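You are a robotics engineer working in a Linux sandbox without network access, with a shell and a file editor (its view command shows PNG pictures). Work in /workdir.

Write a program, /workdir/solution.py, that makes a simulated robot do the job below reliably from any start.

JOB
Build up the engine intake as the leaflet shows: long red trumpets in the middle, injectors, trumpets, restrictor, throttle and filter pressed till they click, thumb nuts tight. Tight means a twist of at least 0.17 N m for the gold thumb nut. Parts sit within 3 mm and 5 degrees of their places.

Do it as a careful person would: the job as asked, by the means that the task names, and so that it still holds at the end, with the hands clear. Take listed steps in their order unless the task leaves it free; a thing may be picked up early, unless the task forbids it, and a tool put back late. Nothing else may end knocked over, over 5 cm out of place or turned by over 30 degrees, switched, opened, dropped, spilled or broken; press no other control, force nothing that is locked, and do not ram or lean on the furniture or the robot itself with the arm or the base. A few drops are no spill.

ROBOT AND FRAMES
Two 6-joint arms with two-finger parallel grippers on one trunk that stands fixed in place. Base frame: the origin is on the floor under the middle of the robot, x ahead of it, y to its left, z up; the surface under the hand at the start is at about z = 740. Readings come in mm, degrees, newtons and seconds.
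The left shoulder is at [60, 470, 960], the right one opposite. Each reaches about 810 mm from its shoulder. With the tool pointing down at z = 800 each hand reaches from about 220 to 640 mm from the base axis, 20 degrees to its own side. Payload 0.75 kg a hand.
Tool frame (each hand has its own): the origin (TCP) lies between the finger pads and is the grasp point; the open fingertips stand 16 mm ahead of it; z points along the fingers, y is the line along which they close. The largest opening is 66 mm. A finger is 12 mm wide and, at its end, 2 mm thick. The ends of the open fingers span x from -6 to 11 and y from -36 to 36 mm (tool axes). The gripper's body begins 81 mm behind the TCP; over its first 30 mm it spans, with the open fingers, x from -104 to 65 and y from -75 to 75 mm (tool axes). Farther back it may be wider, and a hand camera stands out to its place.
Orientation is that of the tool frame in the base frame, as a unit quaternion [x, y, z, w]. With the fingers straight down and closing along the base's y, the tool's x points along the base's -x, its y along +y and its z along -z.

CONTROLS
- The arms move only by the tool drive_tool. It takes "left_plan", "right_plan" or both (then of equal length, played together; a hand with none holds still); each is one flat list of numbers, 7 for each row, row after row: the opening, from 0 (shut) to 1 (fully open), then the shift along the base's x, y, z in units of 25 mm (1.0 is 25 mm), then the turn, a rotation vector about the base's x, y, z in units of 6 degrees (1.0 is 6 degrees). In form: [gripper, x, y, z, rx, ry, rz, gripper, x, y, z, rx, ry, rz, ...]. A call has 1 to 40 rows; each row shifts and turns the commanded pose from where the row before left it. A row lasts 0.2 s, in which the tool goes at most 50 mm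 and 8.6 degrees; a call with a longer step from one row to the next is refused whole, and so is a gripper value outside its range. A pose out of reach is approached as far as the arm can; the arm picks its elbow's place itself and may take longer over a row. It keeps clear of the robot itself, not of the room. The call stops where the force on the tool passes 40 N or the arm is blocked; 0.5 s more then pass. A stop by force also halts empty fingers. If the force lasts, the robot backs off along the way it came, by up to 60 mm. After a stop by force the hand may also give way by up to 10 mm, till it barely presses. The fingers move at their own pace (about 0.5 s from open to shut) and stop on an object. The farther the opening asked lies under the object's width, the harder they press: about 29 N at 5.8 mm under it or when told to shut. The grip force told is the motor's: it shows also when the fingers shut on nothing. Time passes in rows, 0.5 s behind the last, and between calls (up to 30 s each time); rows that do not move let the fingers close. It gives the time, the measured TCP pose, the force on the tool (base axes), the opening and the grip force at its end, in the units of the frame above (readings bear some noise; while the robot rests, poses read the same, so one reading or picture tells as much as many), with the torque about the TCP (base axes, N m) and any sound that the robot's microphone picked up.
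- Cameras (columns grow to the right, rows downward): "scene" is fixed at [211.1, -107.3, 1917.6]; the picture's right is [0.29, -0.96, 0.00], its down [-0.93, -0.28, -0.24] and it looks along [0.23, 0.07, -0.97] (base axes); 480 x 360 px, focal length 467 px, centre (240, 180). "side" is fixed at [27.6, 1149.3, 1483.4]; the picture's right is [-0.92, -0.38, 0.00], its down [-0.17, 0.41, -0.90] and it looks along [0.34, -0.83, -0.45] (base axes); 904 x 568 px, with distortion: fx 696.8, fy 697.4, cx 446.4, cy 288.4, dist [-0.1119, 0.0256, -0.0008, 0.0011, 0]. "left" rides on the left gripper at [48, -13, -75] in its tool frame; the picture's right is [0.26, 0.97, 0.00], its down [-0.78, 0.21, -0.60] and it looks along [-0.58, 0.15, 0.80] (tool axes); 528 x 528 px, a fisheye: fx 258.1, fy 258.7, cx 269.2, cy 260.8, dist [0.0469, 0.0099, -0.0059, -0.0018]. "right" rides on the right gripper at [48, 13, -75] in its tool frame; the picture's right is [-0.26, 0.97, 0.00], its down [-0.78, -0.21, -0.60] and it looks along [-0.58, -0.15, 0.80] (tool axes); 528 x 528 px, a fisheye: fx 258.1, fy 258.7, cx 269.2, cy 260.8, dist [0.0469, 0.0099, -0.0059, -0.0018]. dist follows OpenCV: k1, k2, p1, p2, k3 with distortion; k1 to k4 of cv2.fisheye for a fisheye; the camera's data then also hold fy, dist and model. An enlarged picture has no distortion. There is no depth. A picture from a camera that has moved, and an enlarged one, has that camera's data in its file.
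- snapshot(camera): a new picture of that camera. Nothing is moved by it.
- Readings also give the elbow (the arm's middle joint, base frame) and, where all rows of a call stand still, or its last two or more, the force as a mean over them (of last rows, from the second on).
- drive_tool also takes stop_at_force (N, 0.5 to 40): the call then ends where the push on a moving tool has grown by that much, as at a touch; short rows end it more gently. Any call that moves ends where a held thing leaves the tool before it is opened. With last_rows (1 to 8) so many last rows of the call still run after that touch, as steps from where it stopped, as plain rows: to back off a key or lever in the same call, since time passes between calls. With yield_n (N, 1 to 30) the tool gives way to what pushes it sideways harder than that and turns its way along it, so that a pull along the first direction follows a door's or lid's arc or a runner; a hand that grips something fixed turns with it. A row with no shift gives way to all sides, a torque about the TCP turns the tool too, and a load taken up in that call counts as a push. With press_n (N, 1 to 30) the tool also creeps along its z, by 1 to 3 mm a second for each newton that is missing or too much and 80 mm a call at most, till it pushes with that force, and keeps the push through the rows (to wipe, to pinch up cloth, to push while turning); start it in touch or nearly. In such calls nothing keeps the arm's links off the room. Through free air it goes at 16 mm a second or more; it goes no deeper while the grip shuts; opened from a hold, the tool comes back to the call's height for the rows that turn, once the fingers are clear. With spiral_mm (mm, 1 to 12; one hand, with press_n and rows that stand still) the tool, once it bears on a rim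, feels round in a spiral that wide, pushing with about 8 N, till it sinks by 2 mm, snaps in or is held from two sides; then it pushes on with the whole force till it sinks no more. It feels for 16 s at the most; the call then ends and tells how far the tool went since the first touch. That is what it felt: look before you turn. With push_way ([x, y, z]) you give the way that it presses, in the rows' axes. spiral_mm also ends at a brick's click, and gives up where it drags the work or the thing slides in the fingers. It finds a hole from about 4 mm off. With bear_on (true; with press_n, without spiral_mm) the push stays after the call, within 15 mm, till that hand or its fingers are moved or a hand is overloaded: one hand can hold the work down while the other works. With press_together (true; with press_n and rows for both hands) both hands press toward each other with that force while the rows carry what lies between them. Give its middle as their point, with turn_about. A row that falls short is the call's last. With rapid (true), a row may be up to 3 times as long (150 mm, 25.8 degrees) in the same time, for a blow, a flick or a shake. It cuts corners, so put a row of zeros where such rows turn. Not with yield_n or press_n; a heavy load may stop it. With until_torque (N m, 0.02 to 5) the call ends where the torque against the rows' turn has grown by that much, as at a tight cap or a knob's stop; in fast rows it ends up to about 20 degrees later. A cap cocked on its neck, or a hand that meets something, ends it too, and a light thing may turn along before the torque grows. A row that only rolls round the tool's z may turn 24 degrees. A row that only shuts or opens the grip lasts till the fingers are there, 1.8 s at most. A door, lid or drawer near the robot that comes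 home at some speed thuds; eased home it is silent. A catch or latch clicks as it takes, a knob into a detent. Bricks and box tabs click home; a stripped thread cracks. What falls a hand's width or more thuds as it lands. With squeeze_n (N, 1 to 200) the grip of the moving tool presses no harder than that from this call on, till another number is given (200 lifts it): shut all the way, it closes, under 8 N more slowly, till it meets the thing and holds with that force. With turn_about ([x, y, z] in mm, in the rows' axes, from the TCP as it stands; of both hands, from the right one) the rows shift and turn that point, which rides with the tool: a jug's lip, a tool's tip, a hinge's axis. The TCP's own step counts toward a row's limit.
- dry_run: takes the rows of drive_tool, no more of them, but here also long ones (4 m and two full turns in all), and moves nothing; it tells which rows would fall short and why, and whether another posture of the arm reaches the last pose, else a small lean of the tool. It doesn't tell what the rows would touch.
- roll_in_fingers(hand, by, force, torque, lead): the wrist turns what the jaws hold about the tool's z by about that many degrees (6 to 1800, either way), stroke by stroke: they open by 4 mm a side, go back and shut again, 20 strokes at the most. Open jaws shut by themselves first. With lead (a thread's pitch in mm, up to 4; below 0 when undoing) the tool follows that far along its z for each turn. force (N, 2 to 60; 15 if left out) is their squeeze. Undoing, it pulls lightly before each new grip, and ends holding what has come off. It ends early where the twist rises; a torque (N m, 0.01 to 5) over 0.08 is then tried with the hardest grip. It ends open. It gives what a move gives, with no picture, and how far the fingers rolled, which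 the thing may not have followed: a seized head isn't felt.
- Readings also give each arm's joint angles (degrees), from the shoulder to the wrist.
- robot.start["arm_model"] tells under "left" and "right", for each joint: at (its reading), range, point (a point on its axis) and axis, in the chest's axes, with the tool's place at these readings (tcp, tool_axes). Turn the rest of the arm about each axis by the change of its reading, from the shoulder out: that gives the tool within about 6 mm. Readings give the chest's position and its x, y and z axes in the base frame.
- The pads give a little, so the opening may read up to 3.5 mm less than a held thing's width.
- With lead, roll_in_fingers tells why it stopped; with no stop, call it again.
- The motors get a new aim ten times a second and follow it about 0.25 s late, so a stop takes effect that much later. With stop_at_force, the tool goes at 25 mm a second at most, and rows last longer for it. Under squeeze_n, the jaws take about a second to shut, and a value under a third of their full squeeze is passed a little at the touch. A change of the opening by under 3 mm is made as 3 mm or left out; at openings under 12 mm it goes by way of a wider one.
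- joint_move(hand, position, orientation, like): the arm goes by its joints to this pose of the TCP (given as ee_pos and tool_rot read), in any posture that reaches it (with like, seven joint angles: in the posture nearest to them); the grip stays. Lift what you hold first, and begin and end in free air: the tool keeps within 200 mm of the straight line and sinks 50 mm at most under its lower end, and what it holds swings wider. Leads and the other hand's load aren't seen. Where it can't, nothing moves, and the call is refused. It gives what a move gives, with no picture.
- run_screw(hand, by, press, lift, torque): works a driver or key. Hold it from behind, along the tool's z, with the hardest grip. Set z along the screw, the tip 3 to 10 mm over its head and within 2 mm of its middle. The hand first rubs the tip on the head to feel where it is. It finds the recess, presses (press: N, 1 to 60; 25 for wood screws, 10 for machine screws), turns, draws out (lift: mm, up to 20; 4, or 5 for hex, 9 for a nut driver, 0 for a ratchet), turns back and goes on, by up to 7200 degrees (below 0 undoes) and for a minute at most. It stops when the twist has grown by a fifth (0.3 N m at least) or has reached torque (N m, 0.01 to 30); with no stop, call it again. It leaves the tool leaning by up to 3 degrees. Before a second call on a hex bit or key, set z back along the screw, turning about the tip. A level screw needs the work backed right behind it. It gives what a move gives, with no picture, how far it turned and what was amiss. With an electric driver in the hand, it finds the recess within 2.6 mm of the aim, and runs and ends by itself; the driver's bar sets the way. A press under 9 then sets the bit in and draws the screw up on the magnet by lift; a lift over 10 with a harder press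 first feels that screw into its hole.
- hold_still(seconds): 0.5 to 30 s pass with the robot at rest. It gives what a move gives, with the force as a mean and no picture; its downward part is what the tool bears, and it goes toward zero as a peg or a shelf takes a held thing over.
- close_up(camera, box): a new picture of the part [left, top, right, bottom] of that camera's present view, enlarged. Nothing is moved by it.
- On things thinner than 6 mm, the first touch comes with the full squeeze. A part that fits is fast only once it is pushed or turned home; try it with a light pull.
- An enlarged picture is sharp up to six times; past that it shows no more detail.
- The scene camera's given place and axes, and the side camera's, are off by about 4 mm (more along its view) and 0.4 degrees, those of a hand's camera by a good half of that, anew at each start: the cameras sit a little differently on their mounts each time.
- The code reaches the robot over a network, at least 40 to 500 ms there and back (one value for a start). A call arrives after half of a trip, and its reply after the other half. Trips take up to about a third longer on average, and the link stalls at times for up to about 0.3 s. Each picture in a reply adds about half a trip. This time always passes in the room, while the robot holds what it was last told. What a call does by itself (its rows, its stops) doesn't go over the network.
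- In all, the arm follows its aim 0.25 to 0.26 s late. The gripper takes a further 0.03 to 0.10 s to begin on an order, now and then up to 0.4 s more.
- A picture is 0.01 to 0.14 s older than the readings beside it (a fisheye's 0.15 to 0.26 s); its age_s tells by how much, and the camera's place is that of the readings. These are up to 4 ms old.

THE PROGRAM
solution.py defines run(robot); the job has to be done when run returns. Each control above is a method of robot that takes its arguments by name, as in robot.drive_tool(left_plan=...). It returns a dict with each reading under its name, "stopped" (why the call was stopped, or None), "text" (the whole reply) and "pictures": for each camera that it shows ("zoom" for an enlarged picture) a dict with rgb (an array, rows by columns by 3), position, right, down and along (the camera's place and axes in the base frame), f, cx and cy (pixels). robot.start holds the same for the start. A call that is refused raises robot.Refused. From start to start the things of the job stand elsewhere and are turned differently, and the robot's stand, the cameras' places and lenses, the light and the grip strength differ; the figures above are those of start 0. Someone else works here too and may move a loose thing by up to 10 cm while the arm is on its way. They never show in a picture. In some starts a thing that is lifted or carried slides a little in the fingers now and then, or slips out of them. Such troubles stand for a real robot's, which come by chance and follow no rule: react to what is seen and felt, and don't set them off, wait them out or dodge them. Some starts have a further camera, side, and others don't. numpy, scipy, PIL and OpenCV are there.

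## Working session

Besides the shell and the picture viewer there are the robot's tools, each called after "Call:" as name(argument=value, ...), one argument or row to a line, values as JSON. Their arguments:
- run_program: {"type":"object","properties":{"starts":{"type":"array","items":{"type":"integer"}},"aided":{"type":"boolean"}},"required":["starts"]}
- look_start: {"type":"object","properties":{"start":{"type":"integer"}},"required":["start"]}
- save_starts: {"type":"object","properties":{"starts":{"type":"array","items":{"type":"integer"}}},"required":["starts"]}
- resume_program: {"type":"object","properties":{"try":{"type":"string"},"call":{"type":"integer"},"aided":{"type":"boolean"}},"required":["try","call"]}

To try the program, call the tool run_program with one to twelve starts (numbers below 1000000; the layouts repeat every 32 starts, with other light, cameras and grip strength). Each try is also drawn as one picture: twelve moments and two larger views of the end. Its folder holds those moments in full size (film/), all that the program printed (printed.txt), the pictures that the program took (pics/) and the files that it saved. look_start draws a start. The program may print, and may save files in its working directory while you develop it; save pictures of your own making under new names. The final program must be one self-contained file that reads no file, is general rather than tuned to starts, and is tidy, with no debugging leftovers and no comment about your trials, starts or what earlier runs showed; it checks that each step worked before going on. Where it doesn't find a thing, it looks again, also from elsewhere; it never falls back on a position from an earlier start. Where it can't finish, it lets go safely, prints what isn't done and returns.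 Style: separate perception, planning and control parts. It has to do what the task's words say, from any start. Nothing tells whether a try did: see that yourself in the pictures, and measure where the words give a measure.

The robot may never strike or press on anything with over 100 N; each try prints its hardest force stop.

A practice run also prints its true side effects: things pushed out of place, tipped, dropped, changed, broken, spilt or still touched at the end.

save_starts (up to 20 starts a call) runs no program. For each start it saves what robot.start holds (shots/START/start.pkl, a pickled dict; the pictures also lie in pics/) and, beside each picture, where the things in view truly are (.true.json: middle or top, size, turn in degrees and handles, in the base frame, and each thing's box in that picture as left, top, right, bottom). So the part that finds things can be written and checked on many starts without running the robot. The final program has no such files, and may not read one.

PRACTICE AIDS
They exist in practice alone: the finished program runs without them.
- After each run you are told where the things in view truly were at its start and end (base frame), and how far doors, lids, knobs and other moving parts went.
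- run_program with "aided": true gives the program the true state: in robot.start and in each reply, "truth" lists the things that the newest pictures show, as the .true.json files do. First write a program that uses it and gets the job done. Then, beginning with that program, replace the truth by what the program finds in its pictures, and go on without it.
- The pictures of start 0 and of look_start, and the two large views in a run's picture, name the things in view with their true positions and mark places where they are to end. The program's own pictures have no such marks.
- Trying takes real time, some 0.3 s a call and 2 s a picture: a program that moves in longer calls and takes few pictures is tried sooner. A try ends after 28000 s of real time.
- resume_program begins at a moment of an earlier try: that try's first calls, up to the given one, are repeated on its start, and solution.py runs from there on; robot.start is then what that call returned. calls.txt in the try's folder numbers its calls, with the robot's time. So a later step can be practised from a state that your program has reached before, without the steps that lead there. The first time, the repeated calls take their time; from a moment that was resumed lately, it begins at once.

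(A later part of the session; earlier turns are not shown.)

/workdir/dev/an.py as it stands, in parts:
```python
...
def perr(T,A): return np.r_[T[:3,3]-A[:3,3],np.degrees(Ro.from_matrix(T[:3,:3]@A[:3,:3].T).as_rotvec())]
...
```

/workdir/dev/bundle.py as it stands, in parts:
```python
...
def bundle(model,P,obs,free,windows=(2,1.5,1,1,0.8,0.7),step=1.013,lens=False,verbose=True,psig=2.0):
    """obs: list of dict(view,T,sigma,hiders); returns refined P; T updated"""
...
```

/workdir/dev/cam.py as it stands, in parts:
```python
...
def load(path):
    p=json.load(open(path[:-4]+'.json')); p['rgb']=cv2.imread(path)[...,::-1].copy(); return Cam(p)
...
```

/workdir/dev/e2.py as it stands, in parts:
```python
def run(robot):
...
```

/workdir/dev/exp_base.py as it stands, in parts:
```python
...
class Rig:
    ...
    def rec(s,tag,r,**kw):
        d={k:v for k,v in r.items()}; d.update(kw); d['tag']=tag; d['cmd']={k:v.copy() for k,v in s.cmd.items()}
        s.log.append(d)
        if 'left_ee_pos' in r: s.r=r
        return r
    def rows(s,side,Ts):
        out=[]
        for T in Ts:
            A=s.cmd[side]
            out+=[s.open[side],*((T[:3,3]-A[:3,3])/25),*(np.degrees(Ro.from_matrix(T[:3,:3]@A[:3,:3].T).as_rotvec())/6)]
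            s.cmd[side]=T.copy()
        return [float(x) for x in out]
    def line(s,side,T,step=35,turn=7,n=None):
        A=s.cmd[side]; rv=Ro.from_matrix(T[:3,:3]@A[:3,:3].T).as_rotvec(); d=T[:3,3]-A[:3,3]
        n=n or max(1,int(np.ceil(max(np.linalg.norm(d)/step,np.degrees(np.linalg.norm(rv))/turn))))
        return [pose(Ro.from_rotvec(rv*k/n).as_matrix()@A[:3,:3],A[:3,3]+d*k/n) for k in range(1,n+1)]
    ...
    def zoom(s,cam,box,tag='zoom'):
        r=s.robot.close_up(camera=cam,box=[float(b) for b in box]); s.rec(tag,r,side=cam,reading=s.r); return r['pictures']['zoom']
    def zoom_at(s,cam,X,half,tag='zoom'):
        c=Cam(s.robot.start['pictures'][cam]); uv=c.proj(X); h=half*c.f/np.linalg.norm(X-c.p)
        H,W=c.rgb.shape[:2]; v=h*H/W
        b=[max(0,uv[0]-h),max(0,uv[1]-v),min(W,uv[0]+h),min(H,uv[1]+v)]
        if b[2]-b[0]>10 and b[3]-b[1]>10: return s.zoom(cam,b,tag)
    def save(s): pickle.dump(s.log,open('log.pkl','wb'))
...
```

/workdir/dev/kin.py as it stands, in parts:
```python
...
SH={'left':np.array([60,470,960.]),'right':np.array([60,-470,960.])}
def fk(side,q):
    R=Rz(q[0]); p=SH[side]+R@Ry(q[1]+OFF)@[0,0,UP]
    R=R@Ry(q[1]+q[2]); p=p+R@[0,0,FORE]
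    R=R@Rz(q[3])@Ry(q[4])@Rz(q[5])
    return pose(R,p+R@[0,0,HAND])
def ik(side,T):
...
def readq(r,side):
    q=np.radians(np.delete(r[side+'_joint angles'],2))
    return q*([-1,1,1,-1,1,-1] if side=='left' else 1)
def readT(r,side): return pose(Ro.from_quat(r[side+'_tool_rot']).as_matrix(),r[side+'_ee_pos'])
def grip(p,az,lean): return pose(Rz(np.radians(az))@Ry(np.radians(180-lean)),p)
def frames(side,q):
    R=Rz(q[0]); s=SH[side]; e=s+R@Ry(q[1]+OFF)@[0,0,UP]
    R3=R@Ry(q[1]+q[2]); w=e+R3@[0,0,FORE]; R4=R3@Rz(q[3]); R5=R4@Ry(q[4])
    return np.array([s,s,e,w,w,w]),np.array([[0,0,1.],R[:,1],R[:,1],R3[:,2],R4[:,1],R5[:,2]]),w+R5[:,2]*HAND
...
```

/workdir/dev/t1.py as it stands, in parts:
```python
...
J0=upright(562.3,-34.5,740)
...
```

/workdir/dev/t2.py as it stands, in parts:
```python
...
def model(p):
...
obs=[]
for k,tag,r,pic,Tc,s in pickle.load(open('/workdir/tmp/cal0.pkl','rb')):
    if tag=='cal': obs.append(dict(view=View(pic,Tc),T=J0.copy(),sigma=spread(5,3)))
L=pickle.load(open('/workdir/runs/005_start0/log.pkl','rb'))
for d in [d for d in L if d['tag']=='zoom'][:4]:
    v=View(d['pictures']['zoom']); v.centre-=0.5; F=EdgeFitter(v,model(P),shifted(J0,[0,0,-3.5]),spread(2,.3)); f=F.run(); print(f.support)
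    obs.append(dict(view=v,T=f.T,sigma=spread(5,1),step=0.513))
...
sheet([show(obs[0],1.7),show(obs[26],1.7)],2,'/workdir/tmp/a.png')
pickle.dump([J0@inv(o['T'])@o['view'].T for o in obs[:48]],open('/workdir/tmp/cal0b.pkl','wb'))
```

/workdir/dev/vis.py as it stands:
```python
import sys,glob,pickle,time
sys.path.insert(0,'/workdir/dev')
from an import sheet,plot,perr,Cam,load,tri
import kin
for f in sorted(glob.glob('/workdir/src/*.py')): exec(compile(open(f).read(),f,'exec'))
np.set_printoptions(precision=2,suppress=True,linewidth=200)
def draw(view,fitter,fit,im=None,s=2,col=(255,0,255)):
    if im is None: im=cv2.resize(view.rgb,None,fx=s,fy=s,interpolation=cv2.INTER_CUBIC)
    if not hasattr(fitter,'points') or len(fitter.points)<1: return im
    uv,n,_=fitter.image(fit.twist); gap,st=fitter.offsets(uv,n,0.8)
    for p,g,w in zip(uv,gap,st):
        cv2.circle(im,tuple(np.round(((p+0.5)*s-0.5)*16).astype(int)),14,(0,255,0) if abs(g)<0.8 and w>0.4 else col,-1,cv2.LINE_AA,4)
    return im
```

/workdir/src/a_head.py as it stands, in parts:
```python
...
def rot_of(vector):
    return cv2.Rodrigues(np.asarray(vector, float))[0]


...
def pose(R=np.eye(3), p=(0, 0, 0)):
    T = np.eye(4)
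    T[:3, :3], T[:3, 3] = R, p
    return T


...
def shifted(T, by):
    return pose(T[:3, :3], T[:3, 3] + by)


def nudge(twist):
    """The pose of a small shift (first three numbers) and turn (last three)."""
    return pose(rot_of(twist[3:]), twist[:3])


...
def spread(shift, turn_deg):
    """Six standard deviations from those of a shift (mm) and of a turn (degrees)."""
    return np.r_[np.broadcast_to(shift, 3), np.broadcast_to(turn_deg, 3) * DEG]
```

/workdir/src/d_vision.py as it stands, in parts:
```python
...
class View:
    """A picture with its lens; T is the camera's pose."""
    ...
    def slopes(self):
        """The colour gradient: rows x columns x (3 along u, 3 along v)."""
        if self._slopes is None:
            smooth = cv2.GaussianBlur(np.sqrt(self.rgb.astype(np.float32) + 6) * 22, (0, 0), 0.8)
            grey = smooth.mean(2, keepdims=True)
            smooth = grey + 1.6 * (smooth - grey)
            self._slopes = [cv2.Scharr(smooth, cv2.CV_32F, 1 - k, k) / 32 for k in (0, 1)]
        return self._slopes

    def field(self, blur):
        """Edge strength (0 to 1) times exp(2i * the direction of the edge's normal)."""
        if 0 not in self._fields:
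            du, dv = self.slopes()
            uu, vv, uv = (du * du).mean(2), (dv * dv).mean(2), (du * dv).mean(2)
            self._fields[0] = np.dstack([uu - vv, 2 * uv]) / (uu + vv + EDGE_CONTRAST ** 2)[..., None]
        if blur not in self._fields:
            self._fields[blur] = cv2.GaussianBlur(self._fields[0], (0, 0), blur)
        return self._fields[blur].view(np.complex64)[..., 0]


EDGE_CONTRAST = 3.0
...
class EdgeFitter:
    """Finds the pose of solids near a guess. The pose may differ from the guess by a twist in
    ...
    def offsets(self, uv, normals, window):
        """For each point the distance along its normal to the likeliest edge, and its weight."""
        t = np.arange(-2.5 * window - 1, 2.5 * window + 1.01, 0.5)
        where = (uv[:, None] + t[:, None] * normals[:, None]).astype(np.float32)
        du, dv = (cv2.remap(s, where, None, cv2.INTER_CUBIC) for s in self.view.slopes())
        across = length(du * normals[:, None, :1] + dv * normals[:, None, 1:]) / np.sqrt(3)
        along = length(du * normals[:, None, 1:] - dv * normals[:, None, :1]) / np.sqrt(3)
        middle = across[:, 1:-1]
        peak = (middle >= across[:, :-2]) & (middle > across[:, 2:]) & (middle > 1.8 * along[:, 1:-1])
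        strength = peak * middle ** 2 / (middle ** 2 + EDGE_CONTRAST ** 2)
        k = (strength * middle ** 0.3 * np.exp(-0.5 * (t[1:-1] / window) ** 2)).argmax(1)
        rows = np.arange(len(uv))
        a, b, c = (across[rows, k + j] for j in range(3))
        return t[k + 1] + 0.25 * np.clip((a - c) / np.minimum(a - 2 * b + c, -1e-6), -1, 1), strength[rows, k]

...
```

View /workdir/tmp/a.png

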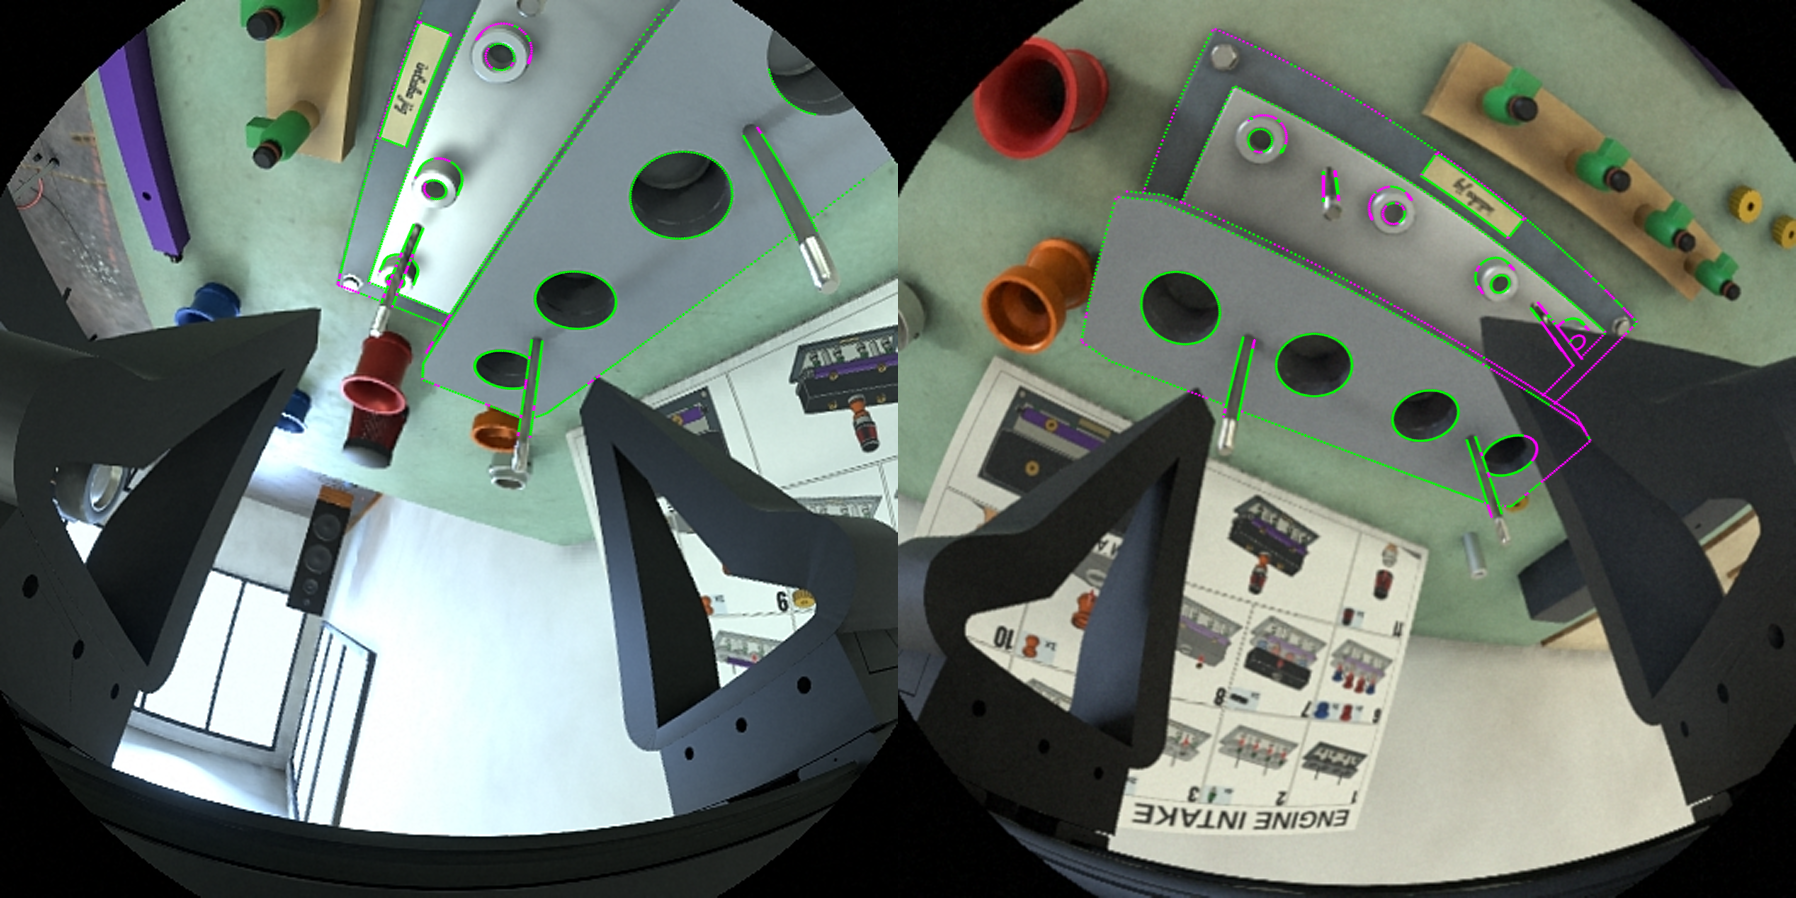

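```bash
cd /workdir/dev; cat > t3.py <<'E'
from bundle import *
import bundle as B, vis
from t1 import J0
src=open('t2.py').read()
exec(src[src.index('P=dict'):src.index('obs=[]')])
P.update(lx0=-94,lx1=26,lz=12.7,py=148,cy=17.8,ax1=-99,az=7.1,hr=5.2,hz=24,bz=5.8,pz0=45.7)
cal=[c for c in pickle.load(open('/workdir/tmp/cal0.pkl','rb')) if c[1]=='cal']; Ts=pickle.load(open('/workdir/tmp/cal0b.pkl','rb'))
L=pickle.load(open('/workdir/runs/005_start0/log.pkl','rb'))
for gam in (0.5,1.0,1.5,2.2):
    def slopes(self):
        if self._slopes is None:
            x=(self.rgb.astype(np.float32)+6)/128
            s=cv2.GaussianBlur(x**gam,(0,0),0.8)*128/gam; g=s.mean(2,keepdims=True); s=g+1.6*(s-g)
            self._slopes=[cv2.Scharr(s,cv2.CV_32F,1-k,k)/32 for k in (0,1)]
        return self._slopes
    View.slopes=slopes
    print('gamma',gam)
    for sl in (slice(0,24,2),slice(24,48,2)):
        obs=[dict(view=View(c[3],T),T=J0.copy(),sigma=spread(5,3)) for c,T in list(zip(cal,Ts))[sl]]
        bundle(model,P,obs,['br','r','ay','hr','px','py','ly'],windows=(1,0.8,0.8),verbose=False)
    obs=[]
    for d in [d for d in L if d['tag']=='zoom'][:4]:
        v=View(d['pictures']['zoom']); F=EdgeFitter(v,model(P),shifted(J0,[0,0,-3.5]),spread(2,.3)); f=F.run()
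        obs.append(dict(view=v,T=f.T,sigma=spread(5,1),step=0.513))
    bundle(model,P,obs,['br','r','ay','hr','px','py','ly'],windows=(2,1,0.8,0.8),verbose=False)
E
python3 t3.py
cat > t4.py <<'E'
from vis import *
from scipy.optimize import least_squares
cal=pickle.load(open('/workdir/tmp/cal0.pkl','rb')); Ts=pickle.load(open('/workdir/tmp/cal0b.pkl','rb'))
cal=[c for c in cal if c[1]=='cal']
def mount(side):
    s=1 if side=='left' else -1
    R=np.c_[[0.26*s,0.97,0],[-0.78,0.21*s,-0.6],[-0.58,0.15*s,0.8]]
    return pose(Rotation.from_matrix(R).as_matrix(),[48,-13*s,-75])
def gravity(side,q):
    P,A,t=kin.frames(side,q); s,e,w=P[0],P[2],P[3]; ax=(t-w)/199.7
    ms=[(0.8,s+(e-s)*.6,1),(0.7,e+(w-e)*.5,2),(0.9,w+ax*85,5)]
    return np.array([sum(m*9.81*np.cross(c-P[j],[0,0,-1.])@A[j]/1000 for m,c,last in ms if j<=last) for j in range(6)])
for side in ('left','right'):
    D=[(kin.readq(c[2],side),T,View(c[3]).T,kin.readT(c[2],side)) for c,T in zip(cal,Ts) if c[0]==side and c[5]>0.4]
    for name,use in [('off+mount+base',[]),('+sag',['sag']),('+sag+gain',['sag','gain']),('+sag+len',['sag','len']),('all',['sag','gain','len','base'])]:
      for src in (0,1):
        def res(x,full=False):
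            r=[]
            for q,T,Tc,Tt in D:
                if src==1: q=kin.ik(side,Tt)
                qq=q+x[:6]*DEG
                if 'sag' in use: qq=qq+x[18:24]*DEG*gravity(side,q)
                if 'gain' in use: qq=qq+x[24:30]*DEG*(q-[0,.6,1.2,0,1,0])
                kin.UP,kin.FORE=(305.94+x[30],300+x[31]) if 'len' in use else (305.94,300)
                F=kin.fk(side,qq); kin.UP,kin.FORE=305.94,300
                Bm=pose(rot_of(x[15:18]*DEG*('base' in use)),x[12:15]+kin.SH[side])@pose(p=-kin.SH[side])
                M=mount(side)@nudge(x[6:12]*spread(1,1))
                r.append(perr(T@inv(M),Bm@F))
            r=np.array(r)
            if full: return r
            return np.r_[(r/[.5,.5,.5,.15,.15,.15]).ravel(),x/np.r_[[3]*6,[2]*3,[.4]*3,[5]*3,[.5]*3,[1]*6,[2]*6,3,3]]
        s=least_squares(res,np.zeros(32),loss='soft_l1'); r=res(s.x,True)
        print(side,name,src,'rms',r.std(0))
        if src==0: print('   off',s.x[:6],'mount',s.x[6:12],'base',s.x[12:18],'sag',s.x[18:24],'gain',s.x[24:])
E
python3 t4.py
```

```text
gamma 0.5
br=18.74(0.03), r=2.77(0.03), ay=30.13(0.14), hr=5.26(0.06), px=44.02(0.04), py=148.08(0.09), ly=128.05(0.09)
br=18.56(0.03), r=2.77(0.03), ay=30.21(0.11), hr=5.16(0.05), px=44.05(0.04), py=148.02(0.08), ly=128.01(0.08)
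br=18.93(0.01), r=2.78(0.01), ay=30.05(0.09), hr=5.23(0.03), px=44.12(0.02), py=148.00(0.06), ly=127.99(0.07)
gamma 1.0
br=18.82(0.03), r=2.79(0.03), ay=30.08(0.14), hr=5.32(0.07), px=44.01(0.04), py=148.04(0.09), ly=128.01(0.09)
br=18.68(0.03), r=2.80(0.03), ay=30.14(0.11), hr=5.27(0.05), px=44.04(0.04), py=147.97(0.08), ly=127.97(0.08)
br=18.95(0.01), r=2.79(0.01), ay=30.03(0.09), hr=5.24(0.03), px=44.13(0.02), py=148.00(0.06), ly=127.98(0.07)
gamma 1.5
br=18.89(0.03), r=2.81(0.03), ay=30.04(0.14), hr=5.38(0.07), px=44.01(0.04), py=147.99(0.09), ly=127.96(0.09)
br=18.80(0.03), r=2.82(0.03), ay=30.06(0.10), hr=5.39(0.05), px=44.02(0.05), py=147.91(0.08), ly=127.93(0.08)
br=18.98(0.01), r=2.79(0.01), ay=30.01(0.09), hr=5.26(0.03), px=44.13(0.02), py=147.99(0.06), ly=127.96(0.07)
gamma 2.2
br=18.98(0.03), r=2.84(0.03), ay=29.98(0.14), hr=5.46(0.07), px=44.01(0.04), py=147.93(0.09), ly=127.89(0.09)
br=18.93(0.03), r=2.86(0.03), ay=29.96(0.10), hr=5.53(0.05), px=44.00(0.05), py=147.83(0.08), ly=127.86(0.08)
br=19.01(0.01), r=2.78(0.01), ay=29.98(0.09), hr=5.27(0.03), px=44.14(0.02), py=147.98(0.06), ly=127.95(0.08)
left off+mount+base 0 rms [0.33 0.3  0.48 0.07 0.07 0.08]
   off [ 0.27 -0.44  0.55 -1.25  1.12 -1.82] mount [0.79 1.59 1.53 0.   0.28 0.11] base [13.29  2.19 -1.05  0.    0.    0.  ] sag [0. 0. 0. 0. 0. 0.] gain [0. 0. 0. 0. 0. 0. 0. 0.]
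left off+mount+base 1 rms [0.23 0.24 0.4  0.07 0.09 0.06]
left +sag 0 rms [0.33 0.29 0.48 0.07 0.07 0.08]
   off [ 0.26 -0.63  0.66 -1.26  1.12 -1.82] mount [0.81 1.69 1.37 0.04 0.3  0.12] base [13.47  2.08 -1.7   0.    0.   -0.  ] sag [-0.    0.01 -0.02 -0.17  0.02  0.  ] gain [0. 0. 0. 0. 0. 0. 0. 0.]
left +sag 1 rms [0.23 0.23 0.4  0.06 0.09 0.07]
left +sag+gain 0 rms [0.31 0.28 0.45 0.07 0.07 0.07]
   off [ 0.28 -1.47  1.74 -1.25  1.23 -1.84] mount [0.77 1.84 1.25 0.03 0.29 0.11] base [13.86  1.57 -3.04  0.   -0.   -0.  ] sag [ 0.    0.09 -0.28 -0.41  0.03  0.  ] gain [ 0.01 -0.49 -0.22 -0.26 -0.14 -0.08  0.    0.  ]
left +sag+gain 1 rms [0.2  0.2  0.4  0.06 0.09 0.06]
left +sag+len 0 rms [0.32 0.26 0.47 0.07 0.07 0.08]
   off [ 0.25 -0.61  0.96 -1.26  1.09 -1.83] mount [0.8  1.84 1.27 0.03 0.29 0.11] base [14.25  1.4  -1.26 -0.   -0.   -0.  ] sag [-0.    0.01 -0.1  -0.09  0.08 -0.  ] gain [ 0.    0.    0.    0.    0.    0.   -0.63 -0.62]
left +sag+len 1 rms [0.23 0.19 0.4  0.06 0.08 0.06]
left all 0 rms [0.28 0.25 0.36 0.08 0.07 0.05]
   off [ 0.38 -1.21  1.8  -1.37  1.26 -1.85] mount [0.74 2.04 1.19 0.04 0.23 0.09] base [15.39  0.37 -2.91 -0.04 -0.28  0.01] sag [-0.    0.09 -0.31 -0.28  0.16 -0.  ] gain [ 0.14 -0.24  0.02 -0.28  0.03 -0.11 -1.18 -1.06]
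left all 1 rms [0.19 0.21 0.24 0.08 0.08 0.05]
right off+mount+base 0 rms [0.31 0.28 0.42 0.08 0.06 0.09]
   off [ 0.02 -0.42 -0.07 -0.19  2.41  1.01] mount [ 3.14 -0.87  3.21  0.09  0.02 -0.04] base [14.61  1.28 -4.42  0.    0.    0.  ] sag [0. 0. 0. 0. 0. 0.] gain [0. 0. 0. 0. 0. 0. 0. 0.]
right off+mount+base 1 rms [0.25 0.3  0.33 0.1  0.08 0.09]
right +sag 0 rms [0.31 0.27 0.41 0.08 0.06 0.09]
   off [ 0.01 -0.22 -0.16 -0.18  2.43  1.  ] mount [ 3.16 -0.64  3.04  0.1   0.02 -0.04] base [14.35  1.12 -4.41 -0.    0.    0.  ] sag [-0.   -0.02  0.01 -0.12 -0.17  0.  ] gain [0. 0. 0. 0. 0. 0. 0. 0.]
right +sag 1 rms [0.26 0.28 0.31 0.09 0.08 0.09]
right +sag+gain 0 rms [0.3  0.26 0.41 0.08 0.06 0.08]
   off [ 0.02 -0.4   0.67 -0.18  2.24  1.01] mount [ 3.11 -0.55  3.    0.06  0.02 -0.03] base [14.82  1.42 -3.77  0.   -0.   -0.  ] sag [ 0.   -0.   -0.14  0.03  0.04 -0.  ] gain [ 0.02 -0.24 -0.21  0.12  0.01  0.09  0.    0.  ]
right +sag+gain 1 rms [0.23 0.29 0.31 0.09 0.08 0.08]
right +sag+len 0 rms [0.3  0.26 0.41 0.07 0.06 0.09]
   off [ 0.03 -0.38  0.08 -0.18  2.37  1.01] mount [ 3.19 -0.44  2.95  0.08  0.01 -0.04] base [14.87  1.45 -3.54 -0.    0.    0.  ] sag [ 0.    0.   -0.04 -0.07 -0.11 -0.  ] gain [-0.   -0.    0.    0.    0.   -0.   -1.04  0.21]
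right +sag+len 1 rms [0.22 0.3  0.32 0.09 0.08 0.09]
right all 0 rms [0.31 0.27 0.37 0.07 0.06 0.07]
   off [-0.08 -0.68  0.73 -0.25  2.28  1.02] mount [ 3.1  -0.51  2.88  0.04 -0.02 -0.07] base [15.83  2.38 -3.7  -0.05  0.22 -0.  ] sag [ 0.   -0.   -0.14 -0.02 -0.04  0.  ] gain [ 0.18 -0.11 -0.15  0.18 -0.04  0.11 -0.9  -0.47]
right all 1 rms [0.19 0.27 0.2  0.08 0.08 0.06]
```

```bash
cd /workdir
python3 - <<'E'
s=open('src/d_vision.py').read()
a=s.index('            smooth = cv2.GaussianBlur(np.sqrt'); b=s.index('        return self._slopes')
s=s[:a]+'''            light = cv2.GaussianBlur(((self.rgb.astype(np.float32) + 6) / 128) ** 2.2, (0, 0), 0.8)
            level = cv2.GaussianBlur(light.mean(2), (0, 0), 3.0)[..., None]
            grey = light.mean(2, keepdims=True)
            light = grey + 1.4 * (light - grey)
            self._slopes = [cv2.Scharr(light, cv2.CV_32F, 1 - k, k) / 32 for k in (0, 1)] + [58 * level ** -0.7]
'''+s[b:]
s=s.replace('''"""The colour gradient: rows x columns x (3 along u, 3 along v)."""''','''"""The gradient of the light along u and along v, and the gain that makes it a contrast."""''')
s=s.replace('''            du, dv = self.slopes()
            uu''','''            du, dv, gain = self.slopes()
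            du, dv = du * gain, dv * gain
            uu''')
s=s.replace('''        du, dv = (cv2.remap(s, where, None, cv2.INTER_CUBIC) for s in self.view.slopes())
''','''        du, dv, gain = (cv2.remap(s, where, None, cv2.INTER_CUBIC) for s in self.view.slopes())
''')
s=s.replace('''        strength = peak * middle ** 2 / (middle ** 2 + EDGE_CONTRAST ** 2)
        k = (strength * middle ** 0.3''','''        contrast = np.abs(middle * gain[:, 1:-1])
        strength = peak * contrast ** 2 / (contrast ** 2 + EDGE_CONTRAST ** 2)
        k = (strength * contrast ** 0.3''')
open('src/d_vision.py','w').write(s)
E
cat > dev/e3.py <<'E'
def run(robot):
    g=Rig(robot)
    try:
        g.rec('start',robot.start)
        pl={}
        for k,sg in (('left',1),('right',-1)):
            pl[k+'_plan']=g.rows(k,g.line(k,grip([210,sg*660,1100],0,0),n=16))
        g.rec('park',robot.drive_tool(**pl))
        for i in range(3):
            for j in range(3): g.zoom('scene',[160*j,120*i,160*j+160,120*i+120],'tile')
        if 'side' in robot.start['pictures']:
            for X in ([600,-300,770],[500,-300,770]): g.zoom_at('side',np.array(X,float),150)
    finally:
        g.save()
E
cat dev/cam.py dev/kin.py dev/exp_base.py dev/e3.py > solution.py
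```

```text
(no output)
```

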